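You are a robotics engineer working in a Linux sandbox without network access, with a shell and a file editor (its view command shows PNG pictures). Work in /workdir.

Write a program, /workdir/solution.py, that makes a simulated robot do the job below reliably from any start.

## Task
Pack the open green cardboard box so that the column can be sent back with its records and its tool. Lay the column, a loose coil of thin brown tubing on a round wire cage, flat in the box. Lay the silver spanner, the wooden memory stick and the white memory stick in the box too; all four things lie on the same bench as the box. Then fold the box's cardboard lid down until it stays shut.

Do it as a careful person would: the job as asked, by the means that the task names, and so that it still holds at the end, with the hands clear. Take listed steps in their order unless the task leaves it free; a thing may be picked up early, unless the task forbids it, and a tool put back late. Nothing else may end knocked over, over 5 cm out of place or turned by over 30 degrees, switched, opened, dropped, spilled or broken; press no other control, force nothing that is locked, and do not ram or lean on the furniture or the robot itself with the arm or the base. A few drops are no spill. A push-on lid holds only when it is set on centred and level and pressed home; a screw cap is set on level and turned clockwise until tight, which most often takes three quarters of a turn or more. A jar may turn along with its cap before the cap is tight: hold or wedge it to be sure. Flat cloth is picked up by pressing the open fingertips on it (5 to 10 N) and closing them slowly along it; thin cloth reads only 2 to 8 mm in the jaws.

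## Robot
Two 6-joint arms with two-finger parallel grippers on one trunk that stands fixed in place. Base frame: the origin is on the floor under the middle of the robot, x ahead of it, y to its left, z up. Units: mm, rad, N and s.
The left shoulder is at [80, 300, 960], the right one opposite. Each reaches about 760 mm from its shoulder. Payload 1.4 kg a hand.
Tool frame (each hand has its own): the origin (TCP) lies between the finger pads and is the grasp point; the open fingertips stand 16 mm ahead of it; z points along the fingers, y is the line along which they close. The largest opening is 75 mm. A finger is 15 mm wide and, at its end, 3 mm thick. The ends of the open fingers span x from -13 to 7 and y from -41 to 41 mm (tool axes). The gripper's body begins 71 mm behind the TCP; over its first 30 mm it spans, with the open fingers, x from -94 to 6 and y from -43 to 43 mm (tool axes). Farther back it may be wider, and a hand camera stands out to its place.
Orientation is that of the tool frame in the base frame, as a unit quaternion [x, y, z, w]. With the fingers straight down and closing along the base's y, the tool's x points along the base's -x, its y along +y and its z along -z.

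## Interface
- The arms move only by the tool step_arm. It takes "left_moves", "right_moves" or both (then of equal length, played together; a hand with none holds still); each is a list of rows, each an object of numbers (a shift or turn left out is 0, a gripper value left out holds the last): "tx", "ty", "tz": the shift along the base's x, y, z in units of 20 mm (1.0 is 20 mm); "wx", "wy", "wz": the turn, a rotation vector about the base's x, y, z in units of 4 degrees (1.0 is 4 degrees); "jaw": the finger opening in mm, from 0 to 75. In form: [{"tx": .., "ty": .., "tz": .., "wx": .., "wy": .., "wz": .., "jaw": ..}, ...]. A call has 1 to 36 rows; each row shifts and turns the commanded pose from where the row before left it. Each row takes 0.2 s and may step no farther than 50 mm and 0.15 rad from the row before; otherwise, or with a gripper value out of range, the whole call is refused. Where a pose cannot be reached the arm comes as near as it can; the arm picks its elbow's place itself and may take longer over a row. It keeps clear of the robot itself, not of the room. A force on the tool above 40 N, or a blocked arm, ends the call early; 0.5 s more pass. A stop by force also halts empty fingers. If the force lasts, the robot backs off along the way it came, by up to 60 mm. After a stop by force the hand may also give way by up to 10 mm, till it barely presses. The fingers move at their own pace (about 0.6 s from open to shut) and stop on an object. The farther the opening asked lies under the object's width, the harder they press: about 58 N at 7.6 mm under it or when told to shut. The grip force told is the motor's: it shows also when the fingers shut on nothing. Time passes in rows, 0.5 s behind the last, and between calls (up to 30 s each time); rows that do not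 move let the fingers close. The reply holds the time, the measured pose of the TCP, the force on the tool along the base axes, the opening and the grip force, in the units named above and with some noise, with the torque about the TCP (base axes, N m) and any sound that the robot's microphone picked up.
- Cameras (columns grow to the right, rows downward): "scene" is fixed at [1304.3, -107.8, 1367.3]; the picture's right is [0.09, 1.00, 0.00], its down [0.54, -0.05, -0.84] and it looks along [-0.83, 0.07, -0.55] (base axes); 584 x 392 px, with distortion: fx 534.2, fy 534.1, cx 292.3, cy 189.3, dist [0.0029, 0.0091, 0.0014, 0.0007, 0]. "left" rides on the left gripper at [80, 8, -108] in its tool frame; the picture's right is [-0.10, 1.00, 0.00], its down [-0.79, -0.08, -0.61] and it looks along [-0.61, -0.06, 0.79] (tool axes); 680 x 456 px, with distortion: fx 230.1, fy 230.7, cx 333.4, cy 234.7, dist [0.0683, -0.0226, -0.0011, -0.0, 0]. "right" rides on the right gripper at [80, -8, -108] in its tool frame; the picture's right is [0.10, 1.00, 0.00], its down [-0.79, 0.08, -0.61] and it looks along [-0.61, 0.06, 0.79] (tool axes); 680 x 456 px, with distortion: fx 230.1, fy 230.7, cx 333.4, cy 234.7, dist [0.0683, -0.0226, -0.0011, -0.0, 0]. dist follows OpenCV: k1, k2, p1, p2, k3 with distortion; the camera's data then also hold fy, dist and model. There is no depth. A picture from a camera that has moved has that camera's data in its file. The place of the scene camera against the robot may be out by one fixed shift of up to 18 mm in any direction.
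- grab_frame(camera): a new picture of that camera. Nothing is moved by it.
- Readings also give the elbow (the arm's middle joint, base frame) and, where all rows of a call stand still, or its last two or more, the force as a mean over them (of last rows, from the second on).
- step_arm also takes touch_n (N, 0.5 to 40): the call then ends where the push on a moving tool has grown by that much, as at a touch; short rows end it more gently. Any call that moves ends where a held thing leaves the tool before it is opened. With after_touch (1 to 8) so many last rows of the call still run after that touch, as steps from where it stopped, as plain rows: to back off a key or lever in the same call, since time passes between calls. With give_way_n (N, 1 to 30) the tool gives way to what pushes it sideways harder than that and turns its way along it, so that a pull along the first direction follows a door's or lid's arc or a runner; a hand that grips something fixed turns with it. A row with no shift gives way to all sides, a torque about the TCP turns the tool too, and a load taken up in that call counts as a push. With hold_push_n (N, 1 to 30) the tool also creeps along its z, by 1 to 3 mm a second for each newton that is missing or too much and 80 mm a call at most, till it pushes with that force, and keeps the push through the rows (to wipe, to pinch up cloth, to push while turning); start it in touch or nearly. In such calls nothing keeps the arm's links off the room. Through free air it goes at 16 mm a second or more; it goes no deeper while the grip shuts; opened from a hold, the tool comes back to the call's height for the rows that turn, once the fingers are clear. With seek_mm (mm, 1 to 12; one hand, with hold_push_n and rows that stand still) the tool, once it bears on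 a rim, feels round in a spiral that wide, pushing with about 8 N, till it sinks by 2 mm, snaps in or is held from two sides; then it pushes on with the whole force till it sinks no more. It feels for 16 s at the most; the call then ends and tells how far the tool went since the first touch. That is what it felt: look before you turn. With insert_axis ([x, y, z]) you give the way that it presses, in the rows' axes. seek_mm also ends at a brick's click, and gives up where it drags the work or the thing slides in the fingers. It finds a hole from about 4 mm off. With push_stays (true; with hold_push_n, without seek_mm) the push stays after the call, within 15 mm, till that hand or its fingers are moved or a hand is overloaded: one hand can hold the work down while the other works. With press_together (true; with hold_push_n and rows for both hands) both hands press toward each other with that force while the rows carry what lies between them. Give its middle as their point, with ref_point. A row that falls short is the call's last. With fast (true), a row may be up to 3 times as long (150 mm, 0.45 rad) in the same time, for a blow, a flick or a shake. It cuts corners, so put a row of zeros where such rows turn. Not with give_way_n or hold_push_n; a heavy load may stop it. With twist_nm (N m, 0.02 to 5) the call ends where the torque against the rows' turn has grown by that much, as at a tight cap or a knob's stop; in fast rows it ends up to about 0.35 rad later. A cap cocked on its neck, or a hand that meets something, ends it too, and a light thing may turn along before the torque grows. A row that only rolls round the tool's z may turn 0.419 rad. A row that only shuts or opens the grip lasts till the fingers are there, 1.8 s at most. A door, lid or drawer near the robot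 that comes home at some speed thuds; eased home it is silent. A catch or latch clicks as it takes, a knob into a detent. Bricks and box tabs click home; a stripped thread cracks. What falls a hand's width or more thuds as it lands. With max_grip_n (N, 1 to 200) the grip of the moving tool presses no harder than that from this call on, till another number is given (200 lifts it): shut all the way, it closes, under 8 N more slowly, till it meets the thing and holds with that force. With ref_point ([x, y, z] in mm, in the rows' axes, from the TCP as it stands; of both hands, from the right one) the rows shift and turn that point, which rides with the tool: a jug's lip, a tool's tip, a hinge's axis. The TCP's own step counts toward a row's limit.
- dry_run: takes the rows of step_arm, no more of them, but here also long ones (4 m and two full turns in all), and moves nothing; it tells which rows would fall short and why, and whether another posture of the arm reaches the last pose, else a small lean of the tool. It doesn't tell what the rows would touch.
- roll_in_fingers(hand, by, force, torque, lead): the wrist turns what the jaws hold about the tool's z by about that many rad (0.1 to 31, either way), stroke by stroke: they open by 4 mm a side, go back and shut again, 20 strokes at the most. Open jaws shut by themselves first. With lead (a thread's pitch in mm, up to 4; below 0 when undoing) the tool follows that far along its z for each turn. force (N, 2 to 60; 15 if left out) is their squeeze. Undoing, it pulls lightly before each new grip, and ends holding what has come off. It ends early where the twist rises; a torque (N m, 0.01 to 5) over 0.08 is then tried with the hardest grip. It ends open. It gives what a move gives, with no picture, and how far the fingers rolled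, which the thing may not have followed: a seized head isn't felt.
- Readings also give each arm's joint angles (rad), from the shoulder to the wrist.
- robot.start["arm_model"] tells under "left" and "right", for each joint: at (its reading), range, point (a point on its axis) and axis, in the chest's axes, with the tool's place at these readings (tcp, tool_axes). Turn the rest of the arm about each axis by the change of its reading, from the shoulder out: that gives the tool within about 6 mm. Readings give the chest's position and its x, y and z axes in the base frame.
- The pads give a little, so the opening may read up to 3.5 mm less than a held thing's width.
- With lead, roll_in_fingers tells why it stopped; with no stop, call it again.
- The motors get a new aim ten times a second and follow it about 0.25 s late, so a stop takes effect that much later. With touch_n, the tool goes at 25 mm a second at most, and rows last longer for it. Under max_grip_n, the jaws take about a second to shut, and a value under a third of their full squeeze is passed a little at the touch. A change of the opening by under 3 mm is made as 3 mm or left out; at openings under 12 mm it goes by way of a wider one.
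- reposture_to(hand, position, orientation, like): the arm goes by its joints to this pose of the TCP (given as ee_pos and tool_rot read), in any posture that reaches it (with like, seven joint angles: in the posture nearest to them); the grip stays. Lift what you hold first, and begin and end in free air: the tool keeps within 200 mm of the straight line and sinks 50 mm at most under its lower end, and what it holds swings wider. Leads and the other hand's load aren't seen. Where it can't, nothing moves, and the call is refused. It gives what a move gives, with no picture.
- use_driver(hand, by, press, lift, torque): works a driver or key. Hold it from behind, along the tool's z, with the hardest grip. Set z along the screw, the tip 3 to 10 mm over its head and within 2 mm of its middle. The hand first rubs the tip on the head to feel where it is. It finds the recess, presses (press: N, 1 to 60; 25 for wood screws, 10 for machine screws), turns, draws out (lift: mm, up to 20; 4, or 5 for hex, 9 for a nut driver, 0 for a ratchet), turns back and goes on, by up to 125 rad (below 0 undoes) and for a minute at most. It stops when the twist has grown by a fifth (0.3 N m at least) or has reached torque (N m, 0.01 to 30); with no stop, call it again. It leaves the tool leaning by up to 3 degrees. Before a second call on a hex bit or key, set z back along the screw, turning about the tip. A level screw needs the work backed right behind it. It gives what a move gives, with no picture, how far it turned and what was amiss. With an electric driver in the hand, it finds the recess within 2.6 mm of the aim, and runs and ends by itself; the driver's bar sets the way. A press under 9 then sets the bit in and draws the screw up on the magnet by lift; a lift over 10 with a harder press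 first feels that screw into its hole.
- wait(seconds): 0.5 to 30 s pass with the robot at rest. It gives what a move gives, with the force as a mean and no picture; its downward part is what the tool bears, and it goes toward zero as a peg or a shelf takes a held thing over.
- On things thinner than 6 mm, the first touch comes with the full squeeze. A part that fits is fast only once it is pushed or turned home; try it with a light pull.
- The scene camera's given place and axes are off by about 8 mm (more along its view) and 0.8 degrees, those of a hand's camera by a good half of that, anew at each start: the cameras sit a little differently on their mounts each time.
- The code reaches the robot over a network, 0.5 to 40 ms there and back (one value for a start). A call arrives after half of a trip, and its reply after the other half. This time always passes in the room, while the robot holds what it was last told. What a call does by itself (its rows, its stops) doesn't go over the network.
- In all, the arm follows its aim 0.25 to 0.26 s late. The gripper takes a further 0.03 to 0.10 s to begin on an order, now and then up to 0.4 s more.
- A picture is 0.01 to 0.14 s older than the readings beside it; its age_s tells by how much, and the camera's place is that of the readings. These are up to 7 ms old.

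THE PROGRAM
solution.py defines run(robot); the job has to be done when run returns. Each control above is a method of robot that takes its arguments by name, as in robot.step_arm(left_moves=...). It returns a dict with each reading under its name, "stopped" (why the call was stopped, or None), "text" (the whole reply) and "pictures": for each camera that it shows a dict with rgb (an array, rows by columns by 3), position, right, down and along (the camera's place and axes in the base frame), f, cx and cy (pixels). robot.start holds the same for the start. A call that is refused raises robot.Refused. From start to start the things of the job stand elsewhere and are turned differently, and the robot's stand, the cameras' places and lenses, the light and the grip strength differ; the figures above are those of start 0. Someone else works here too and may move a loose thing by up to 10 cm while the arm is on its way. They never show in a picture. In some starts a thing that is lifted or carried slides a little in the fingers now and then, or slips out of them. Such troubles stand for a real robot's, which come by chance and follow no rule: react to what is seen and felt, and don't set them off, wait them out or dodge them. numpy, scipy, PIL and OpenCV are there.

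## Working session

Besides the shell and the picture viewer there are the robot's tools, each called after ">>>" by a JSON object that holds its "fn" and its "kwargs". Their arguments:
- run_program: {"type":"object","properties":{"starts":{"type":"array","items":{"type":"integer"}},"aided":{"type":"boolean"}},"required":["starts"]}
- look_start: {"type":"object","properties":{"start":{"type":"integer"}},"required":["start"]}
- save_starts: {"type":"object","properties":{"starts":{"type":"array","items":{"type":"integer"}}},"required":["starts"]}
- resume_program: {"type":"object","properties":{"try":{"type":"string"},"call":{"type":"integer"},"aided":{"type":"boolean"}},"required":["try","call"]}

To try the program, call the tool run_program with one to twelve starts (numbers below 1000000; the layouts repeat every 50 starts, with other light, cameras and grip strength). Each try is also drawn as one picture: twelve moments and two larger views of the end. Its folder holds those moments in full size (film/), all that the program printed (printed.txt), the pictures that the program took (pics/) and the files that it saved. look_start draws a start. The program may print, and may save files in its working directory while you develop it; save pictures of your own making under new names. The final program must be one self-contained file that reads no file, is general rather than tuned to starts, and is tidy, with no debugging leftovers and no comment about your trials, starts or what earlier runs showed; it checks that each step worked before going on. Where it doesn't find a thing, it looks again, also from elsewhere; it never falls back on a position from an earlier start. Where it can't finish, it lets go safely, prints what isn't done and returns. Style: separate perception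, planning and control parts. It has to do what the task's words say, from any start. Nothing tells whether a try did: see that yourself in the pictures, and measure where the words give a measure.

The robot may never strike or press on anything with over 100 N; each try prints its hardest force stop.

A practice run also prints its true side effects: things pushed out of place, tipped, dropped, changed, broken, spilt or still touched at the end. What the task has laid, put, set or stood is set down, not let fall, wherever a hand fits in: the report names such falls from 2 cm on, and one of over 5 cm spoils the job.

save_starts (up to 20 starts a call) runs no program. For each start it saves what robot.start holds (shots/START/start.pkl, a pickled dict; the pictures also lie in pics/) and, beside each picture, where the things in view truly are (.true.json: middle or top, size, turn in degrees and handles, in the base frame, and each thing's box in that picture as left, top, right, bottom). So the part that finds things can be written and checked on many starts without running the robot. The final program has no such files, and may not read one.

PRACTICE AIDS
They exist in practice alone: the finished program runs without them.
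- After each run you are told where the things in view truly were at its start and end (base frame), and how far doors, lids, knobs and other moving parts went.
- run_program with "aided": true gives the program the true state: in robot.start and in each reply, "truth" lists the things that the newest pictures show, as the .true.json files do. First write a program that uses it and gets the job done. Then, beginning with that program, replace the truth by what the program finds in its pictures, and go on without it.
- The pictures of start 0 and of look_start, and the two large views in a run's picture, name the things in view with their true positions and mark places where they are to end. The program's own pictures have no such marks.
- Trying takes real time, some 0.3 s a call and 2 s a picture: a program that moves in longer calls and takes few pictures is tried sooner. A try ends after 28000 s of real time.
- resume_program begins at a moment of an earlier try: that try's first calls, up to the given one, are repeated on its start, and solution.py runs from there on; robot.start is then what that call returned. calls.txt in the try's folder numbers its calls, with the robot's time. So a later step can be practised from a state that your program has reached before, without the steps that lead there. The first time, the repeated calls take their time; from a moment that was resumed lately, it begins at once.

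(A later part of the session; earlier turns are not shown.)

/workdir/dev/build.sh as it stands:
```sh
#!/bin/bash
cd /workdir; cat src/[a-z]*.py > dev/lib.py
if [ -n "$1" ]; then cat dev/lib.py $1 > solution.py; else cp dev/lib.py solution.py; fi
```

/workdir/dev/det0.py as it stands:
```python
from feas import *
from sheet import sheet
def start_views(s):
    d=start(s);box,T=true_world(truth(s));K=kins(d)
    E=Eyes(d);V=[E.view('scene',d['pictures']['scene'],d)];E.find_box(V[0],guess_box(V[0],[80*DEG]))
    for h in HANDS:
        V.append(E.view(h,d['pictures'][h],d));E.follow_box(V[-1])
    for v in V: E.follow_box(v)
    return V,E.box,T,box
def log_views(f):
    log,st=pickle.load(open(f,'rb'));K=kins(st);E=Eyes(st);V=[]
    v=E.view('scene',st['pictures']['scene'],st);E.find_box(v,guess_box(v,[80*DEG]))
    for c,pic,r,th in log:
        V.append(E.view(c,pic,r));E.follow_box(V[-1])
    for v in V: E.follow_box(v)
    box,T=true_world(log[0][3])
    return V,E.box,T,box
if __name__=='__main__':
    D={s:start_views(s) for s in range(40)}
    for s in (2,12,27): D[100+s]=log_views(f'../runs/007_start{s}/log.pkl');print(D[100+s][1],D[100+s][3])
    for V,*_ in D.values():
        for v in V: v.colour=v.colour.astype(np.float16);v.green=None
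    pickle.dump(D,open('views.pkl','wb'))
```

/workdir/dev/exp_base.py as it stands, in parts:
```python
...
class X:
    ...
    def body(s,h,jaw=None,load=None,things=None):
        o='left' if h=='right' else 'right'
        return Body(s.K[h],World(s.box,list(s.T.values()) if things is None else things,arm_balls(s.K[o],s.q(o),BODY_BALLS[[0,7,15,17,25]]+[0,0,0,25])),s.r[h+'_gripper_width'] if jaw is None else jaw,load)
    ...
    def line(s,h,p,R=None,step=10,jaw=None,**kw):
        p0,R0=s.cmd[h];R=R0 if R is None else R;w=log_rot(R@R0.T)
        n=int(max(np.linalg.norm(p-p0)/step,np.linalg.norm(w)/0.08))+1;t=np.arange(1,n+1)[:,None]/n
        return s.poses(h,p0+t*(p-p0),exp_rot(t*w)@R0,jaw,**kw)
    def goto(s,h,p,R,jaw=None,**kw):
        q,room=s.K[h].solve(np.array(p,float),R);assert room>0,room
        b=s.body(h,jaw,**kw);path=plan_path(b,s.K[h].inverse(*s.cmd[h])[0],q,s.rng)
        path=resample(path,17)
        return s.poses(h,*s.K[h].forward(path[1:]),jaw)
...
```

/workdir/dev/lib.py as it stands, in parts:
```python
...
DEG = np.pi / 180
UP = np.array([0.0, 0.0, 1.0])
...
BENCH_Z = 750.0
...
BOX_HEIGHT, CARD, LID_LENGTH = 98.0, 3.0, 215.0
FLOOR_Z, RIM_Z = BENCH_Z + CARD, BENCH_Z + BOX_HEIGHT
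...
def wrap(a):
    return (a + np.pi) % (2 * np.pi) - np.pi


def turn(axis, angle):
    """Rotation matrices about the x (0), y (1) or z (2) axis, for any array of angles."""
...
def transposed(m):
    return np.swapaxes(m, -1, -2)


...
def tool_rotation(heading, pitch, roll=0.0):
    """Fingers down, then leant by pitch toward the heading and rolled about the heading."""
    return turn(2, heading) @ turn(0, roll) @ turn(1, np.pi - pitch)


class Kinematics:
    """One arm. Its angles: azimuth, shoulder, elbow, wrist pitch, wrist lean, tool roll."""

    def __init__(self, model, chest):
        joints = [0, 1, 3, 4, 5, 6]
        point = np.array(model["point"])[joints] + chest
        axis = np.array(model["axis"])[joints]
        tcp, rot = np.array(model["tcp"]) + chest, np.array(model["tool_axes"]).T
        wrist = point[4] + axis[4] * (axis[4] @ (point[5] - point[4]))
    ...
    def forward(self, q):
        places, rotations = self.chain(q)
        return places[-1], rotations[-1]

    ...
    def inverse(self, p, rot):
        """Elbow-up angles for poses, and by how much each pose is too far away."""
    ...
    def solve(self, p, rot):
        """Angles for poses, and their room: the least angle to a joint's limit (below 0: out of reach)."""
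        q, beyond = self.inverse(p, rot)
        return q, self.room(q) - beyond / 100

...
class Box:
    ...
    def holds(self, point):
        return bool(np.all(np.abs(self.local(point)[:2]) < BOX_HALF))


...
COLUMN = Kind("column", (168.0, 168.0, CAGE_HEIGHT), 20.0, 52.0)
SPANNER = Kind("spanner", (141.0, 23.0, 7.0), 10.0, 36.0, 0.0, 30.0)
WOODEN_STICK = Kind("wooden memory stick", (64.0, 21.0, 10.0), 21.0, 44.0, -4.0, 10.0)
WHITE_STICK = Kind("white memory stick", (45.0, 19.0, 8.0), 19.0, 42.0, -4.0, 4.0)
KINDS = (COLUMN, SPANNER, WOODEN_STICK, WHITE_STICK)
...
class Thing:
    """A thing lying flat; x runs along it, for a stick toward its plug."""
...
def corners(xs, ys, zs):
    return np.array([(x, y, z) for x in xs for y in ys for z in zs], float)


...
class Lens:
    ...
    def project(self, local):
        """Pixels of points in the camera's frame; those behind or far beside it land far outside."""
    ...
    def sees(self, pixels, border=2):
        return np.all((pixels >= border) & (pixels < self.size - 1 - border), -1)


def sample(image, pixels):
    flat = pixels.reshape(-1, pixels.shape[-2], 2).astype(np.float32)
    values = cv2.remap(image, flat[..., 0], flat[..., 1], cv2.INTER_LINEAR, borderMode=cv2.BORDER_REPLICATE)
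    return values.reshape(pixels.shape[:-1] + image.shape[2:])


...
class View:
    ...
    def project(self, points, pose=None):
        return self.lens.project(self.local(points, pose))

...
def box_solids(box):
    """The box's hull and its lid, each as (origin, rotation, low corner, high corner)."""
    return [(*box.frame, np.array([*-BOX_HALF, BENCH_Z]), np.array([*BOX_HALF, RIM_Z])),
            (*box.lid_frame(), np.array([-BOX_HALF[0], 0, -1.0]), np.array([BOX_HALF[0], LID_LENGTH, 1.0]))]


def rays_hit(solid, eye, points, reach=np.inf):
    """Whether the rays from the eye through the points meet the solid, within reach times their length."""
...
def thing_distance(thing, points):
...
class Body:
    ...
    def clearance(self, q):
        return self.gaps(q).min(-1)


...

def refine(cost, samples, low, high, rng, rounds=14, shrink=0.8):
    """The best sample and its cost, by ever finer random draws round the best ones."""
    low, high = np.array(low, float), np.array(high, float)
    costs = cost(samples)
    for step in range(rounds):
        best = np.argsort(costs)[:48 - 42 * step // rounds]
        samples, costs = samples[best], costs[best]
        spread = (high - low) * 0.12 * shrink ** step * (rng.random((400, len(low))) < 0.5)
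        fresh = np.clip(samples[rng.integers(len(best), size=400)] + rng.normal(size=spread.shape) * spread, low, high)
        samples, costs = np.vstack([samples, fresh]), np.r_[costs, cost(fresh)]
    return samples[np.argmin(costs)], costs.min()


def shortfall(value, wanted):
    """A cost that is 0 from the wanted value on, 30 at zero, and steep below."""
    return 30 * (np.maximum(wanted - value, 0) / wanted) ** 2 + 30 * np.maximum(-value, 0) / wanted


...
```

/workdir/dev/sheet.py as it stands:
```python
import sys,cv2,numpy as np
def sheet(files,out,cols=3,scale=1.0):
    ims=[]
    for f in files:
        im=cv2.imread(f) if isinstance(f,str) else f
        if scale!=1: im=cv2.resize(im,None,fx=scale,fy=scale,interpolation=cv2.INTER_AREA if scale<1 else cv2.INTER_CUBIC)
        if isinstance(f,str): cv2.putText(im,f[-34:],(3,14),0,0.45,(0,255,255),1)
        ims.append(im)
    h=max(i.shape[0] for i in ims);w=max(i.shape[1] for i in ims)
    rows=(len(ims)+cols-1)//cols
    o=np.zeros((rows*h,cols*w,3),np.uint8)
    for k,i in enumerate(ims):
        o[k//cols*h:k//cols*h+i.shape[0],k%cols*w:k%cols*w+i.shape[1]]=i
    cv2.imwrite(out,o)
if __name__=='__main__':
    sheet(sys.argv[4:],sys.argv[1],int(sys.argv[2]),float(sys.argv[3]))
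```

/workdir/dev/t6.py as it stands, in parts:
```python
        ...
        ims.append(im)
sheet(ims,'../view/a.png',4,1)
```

View /workdir/view/a.png

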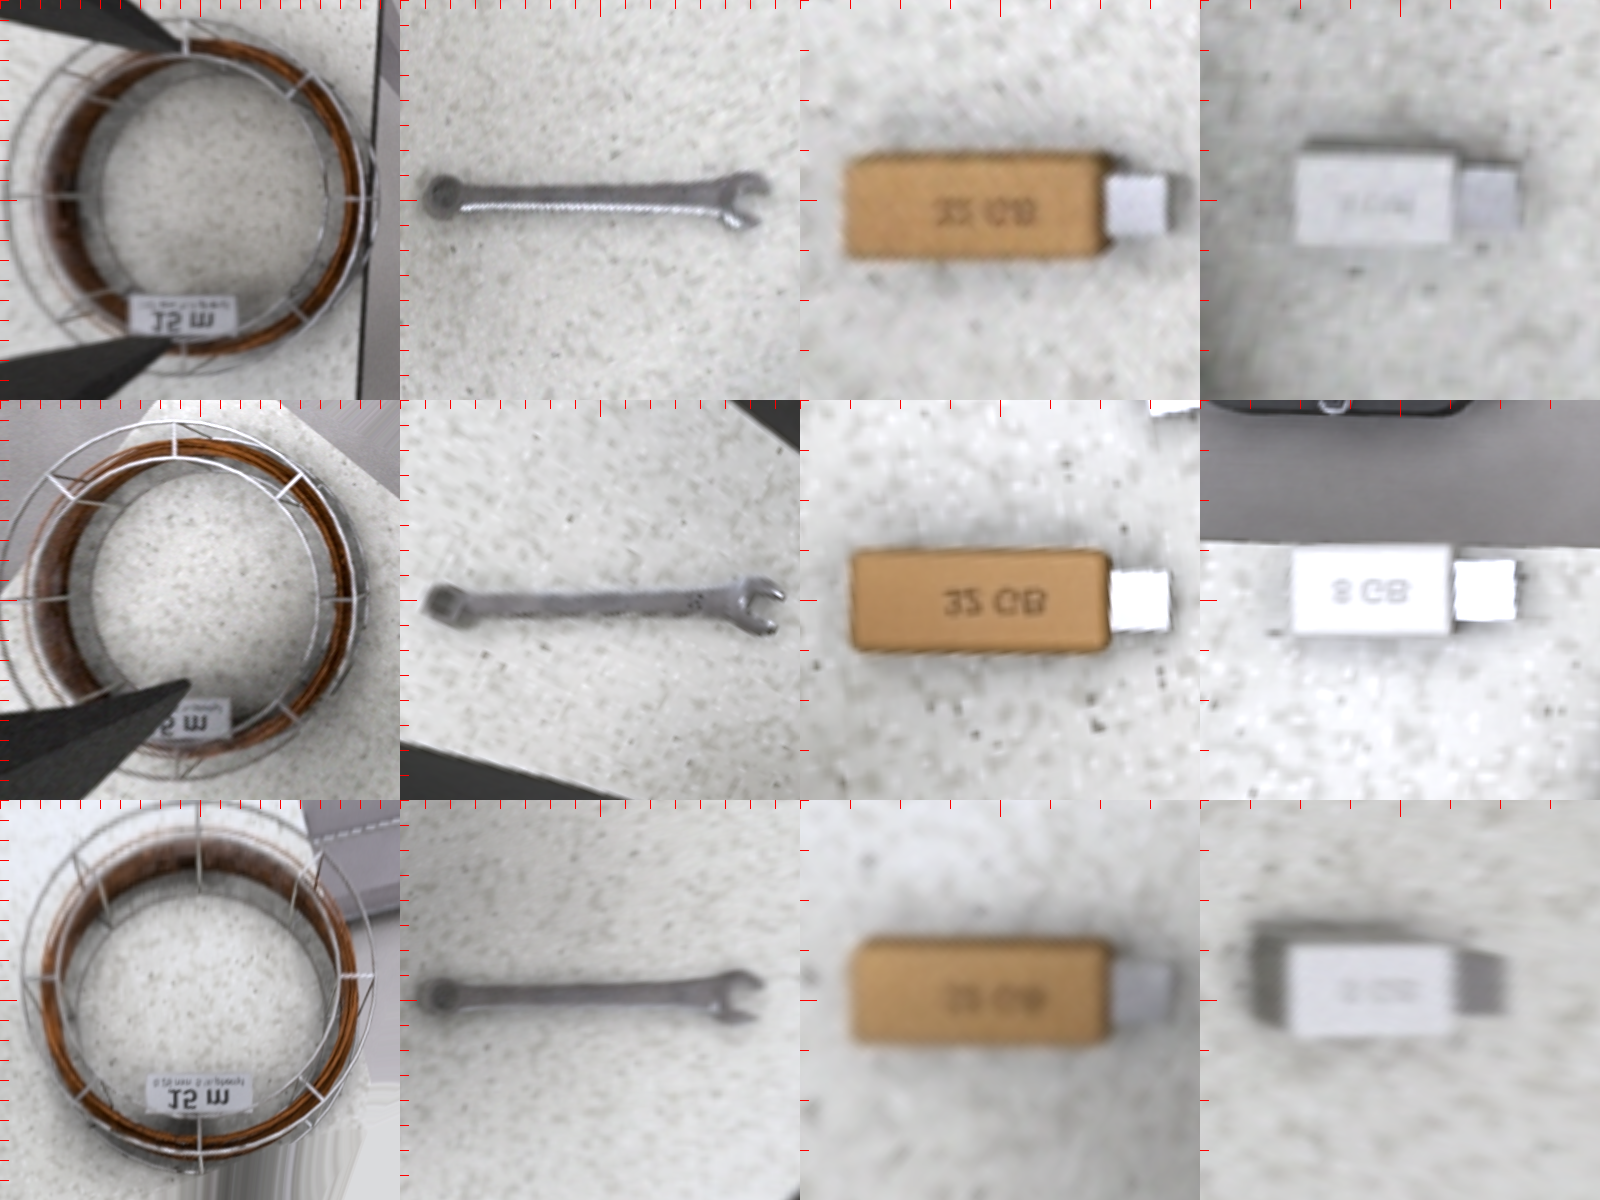

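```bash
cd /workdir; python - <<'EOF'
p='/workdir/src/g_grasp.py';s=open(p).read()
i=s.index('def refine(');j=s.index('def shortfall')
ref=s[i:j];s=s[:i]+s[j:];open(p,'w').write(s)
p='/workdir/src/b_geom.py';s=open(p).read()
s=s.replace('class Kinematics:',ref+'class Kinematics:');open(p,'w').write(s)
EOF
cat > src/d2_things.py <<'EOF'
# ======================================================================================
# Perception: the things
# ======================================================================================

BENCH_AREA = np.array([[250.0, -640.0], [820.0, 640.0]])
ORANGE, WHITE, METAL, BARE = range(4)   # what a spot may look like


def patch(x0, x1, y0, y1, step=3.5):
    return corners(np.linspace(x0, x1, int((x1 - x0) / step) + 1), np.linspace(y0, y1, int((y1 - y0) / step) + 1), [0])[:, :2]


def arc(radius, count, x=0.0):
    angles = np.arange(count) * 2 * np.pi / count
    return np.column_stack([x + radius * np.cos(angles), radius * np.sin(angles)])


def border(x0, x1, half):
    """Strips just outside the long sides and the back of a stick's body."""
    return [patch(x0, x1, half + 2, half + 6), patch(x0, x1, -half - 6, -half - 2), patch(x0 - 6, x0 - 2, -half, half)]


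@dataclass(frozen=True)
class Template:
    """How a thing looks from above: parts (look, weight, points), and strips round it that do not have its look."""
    height: float
    parts: list
    strips: list
    threshold: float


TEMPLATES = {
    COLUMN: Template(17, [(ORANGE, 0.25, np.vstack([arc(r, 48)[k * 12:k * 12 + 12] for r in (72, 74, 76)])) for k in range(4)],
                     [arc(40, 24), arc(105, 48)], 0.35),
    SPANNER: Template(4, [(METAL, 0.25, patch(-52, -2, -3, 3, 3)), (METAL, 0.25, patch(2, 50, -3, 3, 3)),
                          (METAL, 0.25, arc(5.5, 8, -62)), (METAL, 0.25, np.vstack([patch(52, 64, y, y) for y in (-7, 7)]))],
                      [patch(-48, 42, 8, 12, 4), patch(-48, 42, -12, -8, 4), patch(-82, -75, -4, 4), patch(75, 82, -4, 4)], 0.4),
    WOODEN_STICK: Template(9, [(ORANGE, 0.45, patch(-30, -8, -8.5, 8.5)), (ORANGE, 0.45, patch(-4, 18, -8.5, 8.5)),
                               (METAL, 0.1, patch(23, 31, -4, 4))], border(-32, 20, 10.5) + [patch(24, 28, -10, 10)], 0.5),
    WHITE_STICK: Template(7, [(WHITE, 0.375, patch(-21, -8, -8, 8, 3)), (WHITE, 0.375, patch(-5, 8, -8, 8, 3)),
                              (METAL, 0.25, patch(12, 21, -4.5, 4.5, 3))], border(-22.5, 9.5, 9.5) + [patch(25, 29, -8, 8)], 0.35),
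}


def card_solids(box):
    """The box's four walls and its lid, a little thickened."""
    (origin, rot, low, high), lid = box_solids(box)
    solids = [(*lid[:2], lid[2] - 3, lid[3] + 3)]
    for axis, end in np.ndindex(2, 2):
        bounds = np.array([low - 3, high + 3])
        bounds[1 - end, axis] = bounds[end, axis] + (CARD + 6) * (1 - 2 * end)
        solids.append((origin, rot, *bounds))
    return solids


def local_median(values, seen, size):
    """The median round each spot, with unseen spots filled from the nearest seen ones."""
    nearest = ndimage.distance_transform_edt(~seen[::4, ::4], return_distances=False, return_indices=True)
    coarse = ndimage.median_filter(values[::4, ::4][tuple(nearest)], size // 4 | 1, mode="nearest")
    return cv2.resize(coarse, None, fx=4, fy=4)[:values.shape[0], :values.shape[1]]


class TopView:
    """What some views show of a level plane: how much each spot has of each look. Rows run along x."""

    STEP = 1.5

    def __init__(self, views, box, area, height):
        self.low = area[0]
        xs, ys = (np.arange(a, b, self.STEP, dtype=np.float32) for a, b in area.T)
        self.points = np.stack([*np.meshgrid(xs, ys, indexing="ij"), np.full((len(xs), len(ys)), height, np.float32)], -1)
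        looks, weights = np.zeros((len(xs), len(ys), 4), np.float32), np.zeros((len(xs), len(ys)), np.float32)
        for view in views:
            local, eye = view.local(self.points), view.pose[0]
            pixels = view.lens.project(local)
            seen = view.lens.sees(pixels) & (local[..., 2] > 30) & (sample(view.hidden, pixels) == 0)
            for solid in card_solids(box):
                seen[seen] = ~rays_hit(solid, eye, self.points[seen], 1)
            if seen[::4, ::4].sum() > 20:
                weight = seen * (view.lens.focal[0] * (eye[2] - height) / np.sum(local ** 2, -1)) ** 2
                looks += weight[..., None] * self.looks_of(sample(view.colour, pixels), seen)
                weights += weight
        self.seen = weights > 0
        self.maps = np.dstack([looks / np.maximum(weights, 1e-9)[..., None], self.seen]).astype(np.float32)

    def looks_of(self, colour, seen):
        red, green, blue = np.moveaxis(cv2.GaussianBlur(colour, (0, 0), 0.7), -1, 0)
        light, tint = np.log(0.3 * red + 0.6 * green + 0.1 * blue + 0.03), (blue - 0.75 * green - 0.25 * red) / (green + 0.05)
        ground_light, ground_tint = (local_median(values, seen, int(66 / self.STEP)) for values in (light, tint))
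        light, tint = light - ground_light, tint - ground_tint
        orange = np.clip((red - blue) / (red + blue + 0.05) / 0.16 - 0.35, 0, 1) * (red > 1.1 * green)
        white = np.clip(tint / 0.045 + np.clip(light / 0.2, -1.2, 0.8), -0.3, 1)
        metal = np.clip(np.maximum(np.abs(light) / 0.25, tint / 0.05) - 0.15, 0, 1) * (1 - orange)
        bare = np.clip((ground_light + 0.9) / 0.3, 0, 1) * np.clip((0.035 - ground_tint) / 0.015, 0, 1)
        return np.dstack([orange, white, metal, np.maximum(bare, ground_tint < -0.05)])

    def read(self, look, points, poses):
        """For each pose (x, y, yaw): the mean look over those of the points that are seen, and their share."""
        world = points @ transposed(turn(2, poses[:, 2])[:, :2, :2]) + poses[:, None, :2]
        pixels = ((world - self.low) / self.STEP)[..., ::-1].astype(np.float32)
        value, seen = (cv2.remap(np.ascontiguousarray(self.maps[..., k]), pixels, None, cv2.INTER_LINEAR).mean(1) for k in (look, -1))
        return value / np.maximum(seen, 0.3), seen

    def scores(self, template, poses):
        parts, shares = np.array([self.read(look, points, poses) for look, _, points in template.parts]).transpose(1, 0, 2)
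        weights = np.array([weight for _, weight, _ in template.parts])
        main = [k for k, part in enumerate(template.parts) if part[1] == weights.max()]
        strips = np.array([self.read(template.parts[0][0], points, poses)[0] for points in template.strips])
        score = 0.7 * weights @ parts + 0.3 * parts[main].min(0) - 0.7 * strips.mean(0) - 0.3 * strips.max(0)
        if template.parts[0][0] != ORANGE:
            score *= self.read(BARE, np.vstack(template.strips)[::3], poses)[0].clip(0, 0.7) / 0.7
        return score * np.minimum(weights @ shares / 0.7, 1)

    def blank(self, thing):
        """Takes a thing that is known out of the maps."""
        self.maps[thing_distance(replace(thing, centre=thing.centre + 50 * UP), self.points) < 6] = 0

    def find(self, kind, rng):
        """The pose (x, y, yaw) at which the maps are most like the thing, and its score."""
        template = TEMPLATES[kind]
        look = self.maps[..., template.parts[0][0]]
        if kind is COLUMN:
            spots, yaws = self.points[::4, ::4].reshape(-1, 3), [0]
        else:
            merit = (cv2.GaussianBlur(look, (0, 0), 2) * self.maps[..., BARE].clip(0.3))[::3, ::3].ravel()
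            spots, yaws = self.points[::3, ::3].reshape(-1, 3)[np.argsort(-merit)[:1200]], np.arange(36) * 10 * DEG
        poses = np.vstack([spots * [1, 1, 0] + [0, 0, yaw] for yaw in yaws])
        scores = np.concatenate([self.scores(template, poses[k:k + 20000]) for k in range(0, len(poses), 20000)])
        found = []
        for _ in range(3):
            first = poses[np.argmax(scores)]
            span = np.array([10, 10, 15 * DEG])
            found.append(refine(lambda trial: -self.scores(template, trial), first[None], first - span, first + span, rng, rounds=7))
            scores[(np.linalg.norm(poses[:, :2] - first[:2], axis=1) < 25) & (np.cos(poses[:, 2] - first[2]) > 0)] = -1
        pose, cost = min(found, key=lambda pair: pair[1])
        return pose, -cost


def find_thing(kind, views, box, area, known, rng):
    """The thing of this kind in an area, or None; and its score. Known things are not taken for it."""
    template = TEMPLATES[kind]
    top = TopView(views, box, area, BENCH_Z + template.height)
    for other in known:
        top.blank(other)
    pose, score = top.find(kind, rng)
    ground = FLOOR_Z if box.holds(pose) else BENCH_Z
    return Thing(kind, np.array([*pose[:2], ground + kind.size[2] / 2]), pose[2]) if score > template.threshold else None, score


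EOF
cd dev; ./build.sh; cat > det1.py <<'EOF'
from det0 import *
from multiprocessing import Pool
import lib
np.set_printoptions(precision=0,suppress=True,linewidth=200)
D=pickle.load(open('views.pkl','rb'))
for k in KINDS: lib.TEMPLATES[k]=replace(TEMPLATES[k],threshold=-9)
def job(s):
    V,box,T,tb=D[s];rng=np.random.default_rng(0);t0=time.time();o=f'{s:2d}'
    for v in V:v.colour=v.colour.astype(np.float32)
    if len(sys.argv)>1:V=V[:1]
    known=[]
    for k in (COLUMN,WOODEN_STICK,SPANNER,WHITE_STICK):
        t,sc=find_thing(k,V,box,BENCH_AREA,known,rng)
        tr=[x for kk,x in T.items() if kk==k][0];c=box.world(tb.local(tr.centre))
        e=np.linalg.norm((t.centre-c)[:2]);known.append(Thing(k,c,tr.yaw))
        t2,sc2=find_thing(k,V,box,BENCH_AREA,known,rng)
        o+=f' | {sc:.2f} ({sc2:5.2f}) e{e:3.0f} a{wrap(t.yaw-tr.yaw)/DEG*(k is not COLUMN):4.0f}'+(' !' if e>15 else '  ')
    return o+f' {time.time()-t0:.1f}'
with Pool(2) as p:
    for o in p.imap(job,range(40)): print(o,flush=True)
EOF
OMP_NUM_THREADS=1 python det1.py
```

```text
 0 | 0.70 ( 0.09) e  6 a  -0   | 0.84 ( 0.14) e  1 a  -1   | 0.74 ( 0.43) e  3 a   1   | 0.94 ( 0.75) e  2 a   0   7.3
 1 | 0.54 ( 0.08) e  3 a   0   | 0.88 ( 0.09) e 12 a 179   | 0.71 ( 0.49) e  4 a   0   | 1.03 ( 0.60) e  7 a   6   7.5
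 2 | 0.82 ( 0.09) e  3 a   0   | 0.72 ( 0.24) e  1 a  -3   | 0.80 ( 0.40) e  1 a  -1   | 0.92 ( 0.92) e270 a -83 ! 6.7
 3 | 0.70 ( 0.15) e  3 a   0   | 0.66 ( 0.36) e  4 a  -3   | 0.64 ( 0.46) e  2 a  -4   | 0.94 ( 0.72) e  1 a   1   7.5
 4 | 0.54 ( 0.11) e  6 a  -0   | 0.89 ( 0.22) e  4 a   1   | 0.72 ( 0.49) e  2 a  -1   | 0.90 ( 0.80) e  5 a   1   7.8
 5 | 0.76 ( 0.09) e  3 a  -0   | 0.90 ( 0.24) e 13 a-179   | 0.78 ( 0.51) e  1 a   1   | 0.95 ( 0.71) e  5 a  -2   7.7
 6 | 0.66 ( 0.10) e  0 a   0   | 0.76 ( 0.34) e 14 a 178   | 0.81 ( 0.47) e  5 a   1   | 0.99 ( 0.79) e  2 a   1   7.7
 7 | 0.74 ( 0.06) e  4 a  -0   | 0.65 ( 0.21) e  1 a  -0   | 0.72 ( 0.72) e250 a 165 ! | 0.84 ( 0.63) e  3 a   3   7.5
 8 | 0.84 ( 0.09) e  5 a   0   | 0.94 ( 0.42) e  1 a  -1   | 0.81 ( 0.47) e  3 a  -2   | 0.84 ( 0.75) e  3 a  -6   6.0
 9 | 0.82 ( 0.15) e  3 a  -0   | 0.82 ( 0.23) e  2 a  -7   | 0.76 ( 0.47) e  2 a  -0   | 1.12 ( 0.87) e  3 a   1   6.8
10 | 0.77 ( 0.09) e  2 a  -0   | 0.85 ( 0.66) e  2 a   0   | 0.83 ( 0.58) e  7 a  -0   | 0.84 ( 0.85) e320 a 101 ! 6.5
11 | 0.82 ( 0.09) e  2 a  -0   | 0.93 ( 0.21) e  1 a  -1   | 0.86 ( 0.44) e  1 a   0   | 0.80 ( 0.80) e431 a 149 ! 6.4
12 | 0.75 ( 0.09) e  2 a   0   | 0.96 ( 0.31) e  2 a   0   | 0.80 ( 0.35) e  1 a  -0   | 0.97 ( 0.70) e  2 a  -1   6.3
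13 | 0.64 ( 0.12) e  3 a  -0   | 0.89 ( 0.27) e  4 a  -0   | 0.83 ( 0.45) e  3 a  -0   | 0.92 ( 0.72) e  3 a  -3   6.3
14 | 0.48 ( 0.08) e  3 a  -0   | 0.90 ( 0.18) e  3 a   0   | 0.75 ( 0.42) e  3 a  -1   | 0.83 ( 0.76) e  2 a  -5   6.3
15 | 0.69 ( 0.08) e  7 a   0   | 0.88 ( 0.19) e  2 a   2   | 0.79 ( 0.51) e  3 a   0   | 0.93 ( 0.90) e  1 a   1   6.2
16 | 0.66 ( 0.12) e  4 a  -0   | 0.68 ( 0.35) e  4 a   6   | 0.87 ( 0.45) e  1 a  -1   | 0.84 ( 0.80) e  2 a  -4   6.5
17 | 0.60 ( 0.09) e  6 a   0   | 0.89 ( 0.32) e  4 a   0   | 0.71 ( 0.44) e  6 a 179   | 0.98 ( 0.74) e  2 a  -2   5.9
18 | 0.75 ( 0.09) e  5 a  -0   | 0.70 ( 0.19) e  2 a  -5   | 0.75 ( 0.41) e  3 a  -1   | 0.88 ( 0.82) e  2 a   2   6.3
19 | 0.81 ( 0.17) e  9 a   0   | 0.79 ( 0.18) e  6 a -10   | 0.72 ( 0.43) e  5 a   2   | 0.74 ( 0.53) e  7 a  -8   6.1
20 | 0.61 ( 0.09) e 11 a   0   | 0.93 ( 0.20) e  4 a   1   | 0.79 ( 0.63) e  4 a  -1   | 0.97 ( 0.76) e  1 a   1   6.4
21 | 0.73 ( 0.10) e  7 a  -0   | 0.95 ( 0.08) e  2 a  -0   | 0.72 ( 0.40) e  1 a   1   | 0.88 ( 0.49) e  2 a  -4   6.6
22 | 0.31 ( 0.09) e  3 a  -0   | 0.65 ( 0.29) e  5 a  -7   | 0.54 ( 0.48) e  1 a   2   | 0.88 ( 0.78) e  1 a  -4   6.2
23 | 0.77 ( 0.09) e  3 a   0   | 0.91 ( 0.21) e  4 a  -1   | 0.69 ( 0.46) e  1 a   0   | 0.98 ( 0.88) e  3 a  -3   6.5
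24 | 0.73 ( 0.12) e  7 a   0   | 0.76 ( 0.09) e  2 a  -3   | 0.78 ( 0.38) e  1 a   2   | 0.96 ( 0.66) e  1 a   6   6.6
25 | 0.82 ( 0.11) e  3 a  -0   | 0.87 ( 0.21) e  3 a  -0   | 0.81 ( 0.47) e  3 a   2   | 0.98 ( 0.70) e  1 a   3   7.1
26 | 0.77 ( 0.08) e  3 a   0   | 0.89 ( 0.65) e  1 a   1   | 0.78 ( 0.48) e  2 a  -1   | 0.99 ( 0.65) e  1 a   0   7.3
27 | 0.67 ( 0.09) e  4 a  -0   | 0.92 ( 0.40) e  3 a   0   | 0.88 ( 0.52) e  4 a 180   | 1.01 ( 0.73) e  0 a   0   7.1
28 | 0.80 ( 0.09) e  3 a  -0   | 0.93 ( 0.22) e  8 a  -0   | 0.67 ( 0.47) e  6 a-176   | 0.89 ( 0.75) e  8 a   0   6.3
29 | 0.70 ( 0.10) e  4 a   0   | 0.79 ( 0.54) e  3 a  -4   | 0.85 ( 0.55) e  5 a   1   | 1.04 ( 0.75) e  3 a   4   6.5
30 | 0.60 ( 0.09) e  5 a   0   | 0.92 ( 0.14) e  3 a   0   | 0.77 ( 0.46) e  2 a   1   | 1.00 ( 0.55) e  2 a   2   6.1
31 | 0.82 ( 0.09) e  3 a   0   | 0.69 ( 0.50) e  3 a   5   | 0.84 ( 0.50) e  2 a  -0   | 0.86 ( 0.71) e  2 a   2   6.1
32 | 0.75 ( 0.08) e  5 a   0   | 0.94 ( 0.21) e  3 a  -1   | 0.78 ( 0.43) e  2 a   1   | 0.72 ( 0.72) e 11 a-169   6.2
33 | 0.70 ( 0.13) e  3 a   0   | 0.91 ( 0.44) e  2 a   1   | 0.69 ( 0.56) e  2 a  -3   | 0.89 ( 0.63) e  2 a  -2   6.5
34 | 0.72 ( 0.10) e  4 a   0   | 0.97 ( 0.28) e  1 a  -1   | 0.79 ( 0.42) e  2 a  -1   | 1.11 ( 0.76) e  0 a  -2   6.9
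35 | 0.80 ( 0.09) e  0 a   0   | 0.91 ( 0.12) e  2 a  -1   | 0.74 ( 0.62) e  1 a  -1   | 0.87 ( 0.59) e  0 a   1   7.0
36 | 0.72 ( 0.08) e  6 a   0   | 0.78 ( 0.33) e  2 a  -5   | 0.82 ( 0.43) e  4 a  -0   | 1.00 ( 0.87) e  1 a   1   6.9
37 | 0.85 ( 0.09) e  4 a  -0   | 0.90 ( 0.07) e  2 a   1   | 0.73 ( 0.48) e  3 a   1   | 1.08 ( 0.60) e  1 a  -1   7.0
38 | 0.63 ( 0.08) e  4 a  -0   | 0.88 ( 0.24) e  2 a  -0   | 0.72 ( 0.50) e  3 a  -1   | 0.80 ( 0.78) e  4 a   0   6.9
39 | 0.71 ( 0.09) e  6 a  -0   | 0.97 ( 0.07) e  3 a  -1   | 0.75 ( 0.50) e  2 a   1   | 0.93 ( 0.60) e  3 a  -1   6.6
```

```bash
cd /workdir/dev; cat > det2.py <<'EOF'
from det0 import *
from multiprocessing import Pool
import lib
D=pickle.load(open('views.pkl','rb'))
for k in KINDS: lib.TEMPLATES[k]=replace(TEMPLATES[k],threshold=-9)
kind=KINDS[int(sys.argv[1])]
def job(s):
    V,box,T,tb=D[s];rng=np.random.default_rng(0)
    for v in V:v.colour=v.colour.astype(np.float32)
    known=[Thing(k,box.world(tb.local(t.centre)),t.yaw) for k,t in T.items()]
    t,sc=find_thing(kind,V,box,BENCH_AREA,known,rng)
    n=90;g=np.linspace(-80,80,n);P=np.stack([*np.meshgrid(g,g),np.zeros((n,n))],-1)@turn(2,t.yaw).T+t.centre
    row=[]
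    for v in (V[0],V[1] if t.centre[1]>0 else V[2]):
        u=v.project(P);im=np.clip(sample(v.colour,u)[:,:,::-1]*210,0,255).astype(np.uint8);im[(sample(v.hidden,u)>0)|~v.lens.sees(u)]//=3;row.append(im)
    im=cv2.resize(np.hstack(row),None,fx=1.5,fy=1.5);cv2.putText(im,f'{s} {sc:.2f} {t.centre[0]:.0f},{t.centre[1]:.0f}',(2,12),0,.45,(0,0,255),1)
    return im
with Pool(2) as p: sheet(p.map(job,range(40)),'../view/a.png',6)
EOF
OMP_NUM_THREADS=1 python det2.py 3
```

```text
(no output)
```

View /workdir/view/a.png

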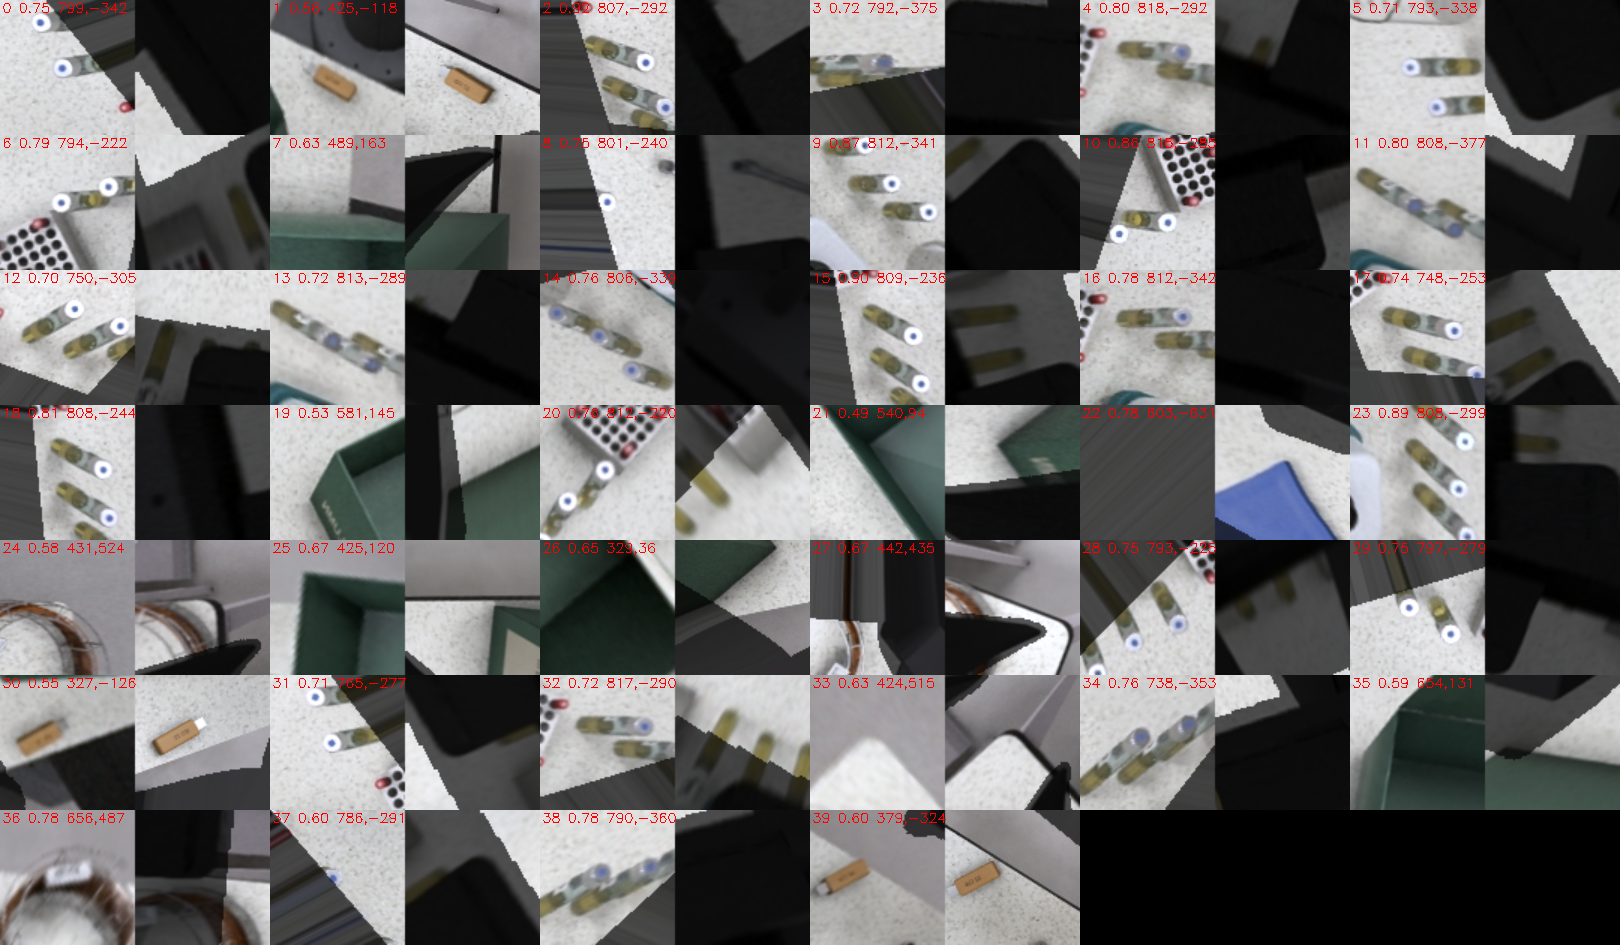

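```bash
cd /workdir; python - <<'EOF'
p='/workdir/src/d2_things.py';s=open(p).read()
i=s.index('    def looks_of');j=s.index('    def read(')
s=s[:i]+'''    def looks_of(self, colour, seen):
        red, green, blue = np.moveaxis(cv2.GaussianBlur(colour, (0, 0), 0.7), -1, 0)
        light, tint = np.log(0.3 * red + 0.6 * green + 0.1 * blue + 0.03), (blue - 0.75 * green - 0.25 * red) / (green + 0.05)
        ground_light, ground_tint = (local_median(values, seen, int(66 / self.STEP)) for values in (light, tint))
        lighter, bluer = light - ground_light, tint - ground_tint
        in_box = ramp(local_median((green - red) / (green + 0.03), seen, int(66 / self.STEP)), 0.1, 0.2)
        on_bench = ramp(ground_light, -0.9, -0.6) * ramp(ground_tint, 0.035, 0.02)
        orange = ramp((red - blue) / (red + blue + 0.05), 0.06, 0.22) * (red > 1.1 * green)
        grey = ramp(tint, 0.16, 0.1) * ramp(tint, -0.12, -0.06) * ramp(np.abs(red - green) / (green + 0.05), 0.2, 0.1)
        white = np.clip(bluer / 0.045 + np.clip(lighter / 0.2, -1.2, 0.8), 0, 1) * grey * ramp(light, -1.5, -1.0)
        metal = np.clip(np.maximum(np.abs(lighter) / 0.25, bluer / 0.05) - 0.15, 0, 1) * grey
        plain = ramp(np.abs(bluer) * (1 - 0.6 * in_box), 0.05, 0.02) * ramp(np.abs(lighter + 0.1), 0.6, 0.25)
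        return np.dstack([orange, white, metal, plain * np.maximum(on_bench, in_box)])

'''+s[j:]
s=s.replace('ORANGE, WHITE, METAL, BARE = range(4)   #','ORANGE, WHITE, METAL, PLAIN = range(4)  #')
s=s.replace('def patch(','''def ramp(values, zero, one):
    return np.clip((values - zero) / (one - zero), 0, 1)


def patch(''')
s=s.replace('''        if template.parts[0][0] != ORANGE:
            score *= self.read(BARE, np.vstack(template.strips)[::3], poses)[0].clip(0, 0.7) / 0.7
        return score''','''        plain = np.sort([self.read(PLAIN, points, poses)[0] for points in template.strips], axis=0)
        score *= 0.5 + 0.5 * plain[-1] if template.parts[0][0] == ORANGE else ramp(0.15 * plain[0] + 0.85 * plain[1:].mean(0), 0.2, 0.85)
        return score''')
s=s.replace("self.maps[..., BARE].clip(0.3))","cv2.blur(self.maps[..., PLAIN], (25, 25)))")
s=s.replace('BENCH_AREA = np.array([[250.0, -640.0], [820.0, 640.0]])','BENCH_AREA = np.array([[260.0, -600.0], [800.0, 620.0]])')
open(p,'w').write(s)
EOF
cd dev; ./build.sh; OMP_NUM_THREADS=1 python det1.py
```

```text
 0 | 0.69 ( 0.09) e  6 a  -0   | 0.77 ( 0.12) e  2 a  -1   | 0.74 ( 0.46) e  3 a   2   | 0.76 ( 0.39) e  2 a  -1   8.4
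 1 | 0.54 ( 0.08) e  4 a   0   | 0.81 ( 0.08) e 13 a-178   | 0.72 ( 0.43) e  4 a   0   | 0.80 ( 0.45) e  7 a  -1   8.4
 2 | 0.81 ( 0.09) e  3 a   0   | 0.64 ( 0.28) e  2 a   0   | 0.80 ( 0.46) e  1 a  -1   | 0.62 ( 0.54) e  1 a  -4   7.9
 3 | 0.67 ( 0.15) e  4 a   0   | 0.56 ( 0.24) e  6 a  -1   | 0.64 ( 0.38) e  2 a  -4   | 0.81 ( 0.49) e  1 a   1   8.3
 4 | 0.52 ( 0.11) e  5 a  -0   | 0.73 ( 0.13) e 15 a 179 ! | 0.72 ( 0.49) e  2 a  -1   | 0.76 ( 0.49) e  4 a   7   8.3
 5 | 0.70 ( 0.09) e  2 a  -0   | 0.85 ( 0.21) e  3 a   1   | 0.79 ( 0.54) e  1 a   1   | 0.77 ( 0.48) e  4 a  -2   8.3
 6 | 0.64 ( 0.10) e  1 a   0   | 0.68 ( 0.25) e 17 a 178 ! | 0.82 ( 0.46) e  5 a   0   | 0.79 ( 0.54) e  2 a   0   8.2
 7 | 0.73 ( 0.06) e  4 a  -0   | 0.60 ( 0.18) e  2 a   5   | 0.70 ( 0.58) e  4 a   1   | 0.73 ( 0.41) e  2 a   1   8.3
 8 | 0.79 ( 0.09) e  6 a   0   | 0.75 ( 0.36) e  1 a   0   | 0.81 ( 0.56) e  3 a  -2   | 0.74 ( 0.41) e  3 a  -5   7.3
 9 | 0.81 ( 0.15) e  3 a  -0   | 0.71 ( 0.22) e  4 a  -7   | 0.75 ( 0.49) e  3 a   2   | 0.89 ( 0.56) e  3 a   1   8.4
10 | 0.75 ( 0.09) e  3 a  -0   | 0.77 ( 0.58) e  3 a  -1   | 0.84 ( 0.47) e  7 a  -0   | 0.71 ( 0.54) e  3 a  -2   8.1
11 | 0.79 ( 0.09) e  2 a  -0   | 0.88 ( 0.07) e  2 a  -0   | 0.86 ( 0.34) e  1 a   0   | 0.60 ( 0.44) e  1 a  -1   7.8
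12 | 0.72 ( 0.09) e  2 a   0   | 0.92 ( 0.23) e  2 a   0   | 0.80 ( 0.33) e  1 a  -1   | 0.74 ( 0.45) e  2 a  -1   6.9
13 | 0.62 ( 0.11) e  3 a  -0   | 0.84 ( 0.06) e  4 a  -1   | 0.84 ( 0.47) e  3 a  -0   | 0.75 ( 0.40) e  2 a  -3   6.9
14 | 0.47 ( 0.09) e  3 a  -0   | 0.84 ( 0.09) e  3 a  -0   | 0.75 ( 0.40) e  3 a  -1   | 0.66 ( 0.47) e  2 a  -2   6.8
15 | 0.67 ( 0.08) e  4 a   0   | 0.84 ( 0.24) e  1 a   0   | 0.79 ( 0.41) e  3 a   0   | 0.77 ( 0.51) e  1 a   2   6.9
16 | 0.64 ( 0.12) e  4 a  -0   | 0.64 ( 0.37) e  4 a   8   | 0.86 ( 0.40) e  1 a  -2   | 0.61 ( 0.51) e 13 a 179   7.2
17 | 0.58 ( 0.10) e  7 a   0   | 0.83 ( 0.24) e  3 a   0   | 0.69 ( 0.34) e  6 a 179   | 0.78 ( 0.48) e 11 a-178   6.8
18 | 0.73 ( 0.09) e  5 a  -0   | 0.66 ( 0.23) e 11 a 174   | 0.76 ( 0.42) e  3 a  -0   | 0.72 ( 0.48) e  3 a   1   7.0
19 | 0.80 ( 0.17) e  8 a   0   | 0.66 ( 0.17) e  7 a  -8   | 0.72 ( 0.41) e  5 a   2   | 0.56 ( 0.35) e  7 a -10   6.8
20 | 0.61 ( 0.09) e 11 a   0   | 0.82 ( 0.08) e 16 a-179 ! | 0.79 ( 0.49) e  2 a  -1   | 0.81 ( 0.54) e  1 a  -1   6.9
21 | 0.71 ( 0.10) e  7 a  -0   | 0.85 ( 0.07) e  2 a  -0   | 0.72 ( 0.39) e  1 a   1   | 0.74 ( 0.32) e  2 a  -4   7.2
22 | 0.30 ( 0.09) e  3 a  -0   | 0.55 ( 0.19) e  6 a  -1   | 0.57 ( 0.37) e  1 a   2   | 0.68 ( 0.45) e  1 a  -6   6.8
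23 | 0.76 ( 0.09) e  3 a   0   | 0.78 ( 0.27) e  3 a   0   | 0.70 ( 0.39) e  1 a   1   | 0.73 ( 0.48) e  2 a   1   7.1
24 | 0.68 ( 0.12) e  7 a   0   | 0.66 ( 0.08) e  1 a  -3   | 0.79 ( 0.45) e  2 a   2   | 0.77 ( 0.43) e  2 a   4   6.8
25 | 0.81 ( 0.10) e  3 a  -0   | 0.84 ( 0.21) e 15 a-180 ! | 0.81 ( 0.46) e  3 a   1   | 0.83 ( 0.64) e  1 a   3   7.0
26 | 0.76 ( 0.11) e  3 a   0   | 0.86 ( 0.29) e  2 a  -1   | 0.78 ( 0.55) e  2 a  -0   | 0.79 ( 0.52) e  1 a   0   6.6
27 | 0.65 ( 0.08) e  4 a  -0   | 0.86 ( 0.07) e  3 a   1   | 0.87 ( 0.48) e  4 a 179   | 0.82 ( 0.50) e  0 a  -0   6.4
28 | 0.79 ( 0.09) e  2 a   0   | 0.89 ( 0.23) e 10 a  -1   | 0.66 ( 0.48) e  5 a-176   | 0.70 ( 0.54) e  9 a   0   6.3
29 | 0.69 ( 0.09) e  5 a   0   | 0.71 ( 0.50) e  1 a  -3   | 0.85 ( 0.46) e  4 a   1   | 0.78 ( 0.46) e  4 a  -1   6.8
30 | 0.58 ( 0.09) e  5 a   0   | 0.86 ( 0.13) e  3 a   0   | 0.76 ( 0.62) e  3 a   1   | 0.78 ( 0.42) e  2 a   1   7.0
31 | 0.81 ( 0.08) e  3 a   0   | 0.66 ( 0.47) e  3 a   5   | 0.84 ( 0.42) e  2 a  -0   | 0.67 ( 0.52) e  2 a   1   6.8
32 | 0.74 ( 0.08) e  4 a   0   | 0.90 ( 0.14) e  2 a  -1   | 0.79 ( 0.37) e  3 a   1   | 0.63 ( 0.40) e  3 a  10   7.0
33 | 0.67 ( 0.13) e  1 a   0   | 0.82 ( 0.40) e 13 a-179   | 0.69 ( 0.36) e  2 a  -3   | 0.71 ( 0.50) e  2 a  -1   6.8
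34 | 0.71 ( 0.09) e  5 a   0   | 0.96 ( 0.33) e  1 a  -1   | 0.79 ( 0.27) e  2 a  -1   | 0.88 ( 0.43) e  1 a  -3   7.7
35 | 0.79 ( 0.09) e  0 a   0   | 0.86 ( 0.12) e 14 a-179   | 0.73 ( 0.61) e  1 a  -2   | 0.68 ( 0.47) e  0 a   1   7.9
36 | 0.70 ( 0.08) e  5 a   0   | 0.75 ( 0.30) e  3 a  -4   | 0.82 ( 0.51) e  4 a  -0   | 0.80 ( 0.55) e  1 a   1   7.8
37 | 0.84 ( 0.09) e  3 a  -0   | 0.81 ( 0.07) e  2 a   2   | 0.72 ( 0.42) e  3 a   0   | 0.86 ( 0.47) e  1 a  -2   8.1
38 | 0.61 ( 0.08) e  5 a  -0   | 0.86 ( 0.17) e  2 a  -1   | 0.71 ( 0.41) e  3 a  -1   | 0.70 ( 0.45) e  4 a   1   7.9
39 | 0.69 ( 0.09) e  6 a  -0   | 0.92 ( 0.07) e  3 a  -1   | 0.75 ( 0.60) e  2 a  -2   | 0.76 ( 0.45) e  3 a   1   7.7
```

```bash
cd /workdir/dev; cat > exp5.py <<'EOF'
def run(robot):
    x=X(robot);rng=x.rng;data=[]
    h='right';k=x.K[h];n=0
    def rec(tag,dq): data.append((tag,k.inverse(*x.cmd[h])[0],x.q(h),dq,np.array(x.r[h+'_ft_force'])))
    while n<14:
        p=np.array([rng.uniform(380,700),-rng.uniform(280,480),rng.uniform(830,900)])
        R=tool_rotation(rng.uniform(-1.5,1.5),rng.uniform(-.1,.8),rng.uniform(-.2,.2))
        q,room=k.solve(np.array([p,p+[0,0,40]]),np.array([R,R]))
        if room.min()<.2 or x.body(h,75).clearance(q).min()<40: continue
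        n+=1
        x.goto(h,p+[0,0,40],R,jaw=75);rec('goto',None)
        x.line(h,p,step=8);rec('down',q[0]-q[1])
        x.line(h,p);rec('still',None)
        for i in range(3):
            e=q[0]-x.q(h);qc=k.inverse(*x.cmd[h])[0]+e
            x.line(h,*k.forward(qc));rec('corr%d'%i,e)
            data[-1]+=(q[0],)
        x.line(h,x.cmd[h][0]+[0,0,40],step=8);rec('up',q[1]-q[0])
    pickle.dump((data,robot.start),open('log.pkl','wb'))
    print(x.r['text'])
EOF
./build.sh "dev/exp_base.py dev/exp5.py"
```

```text
(no output)
```

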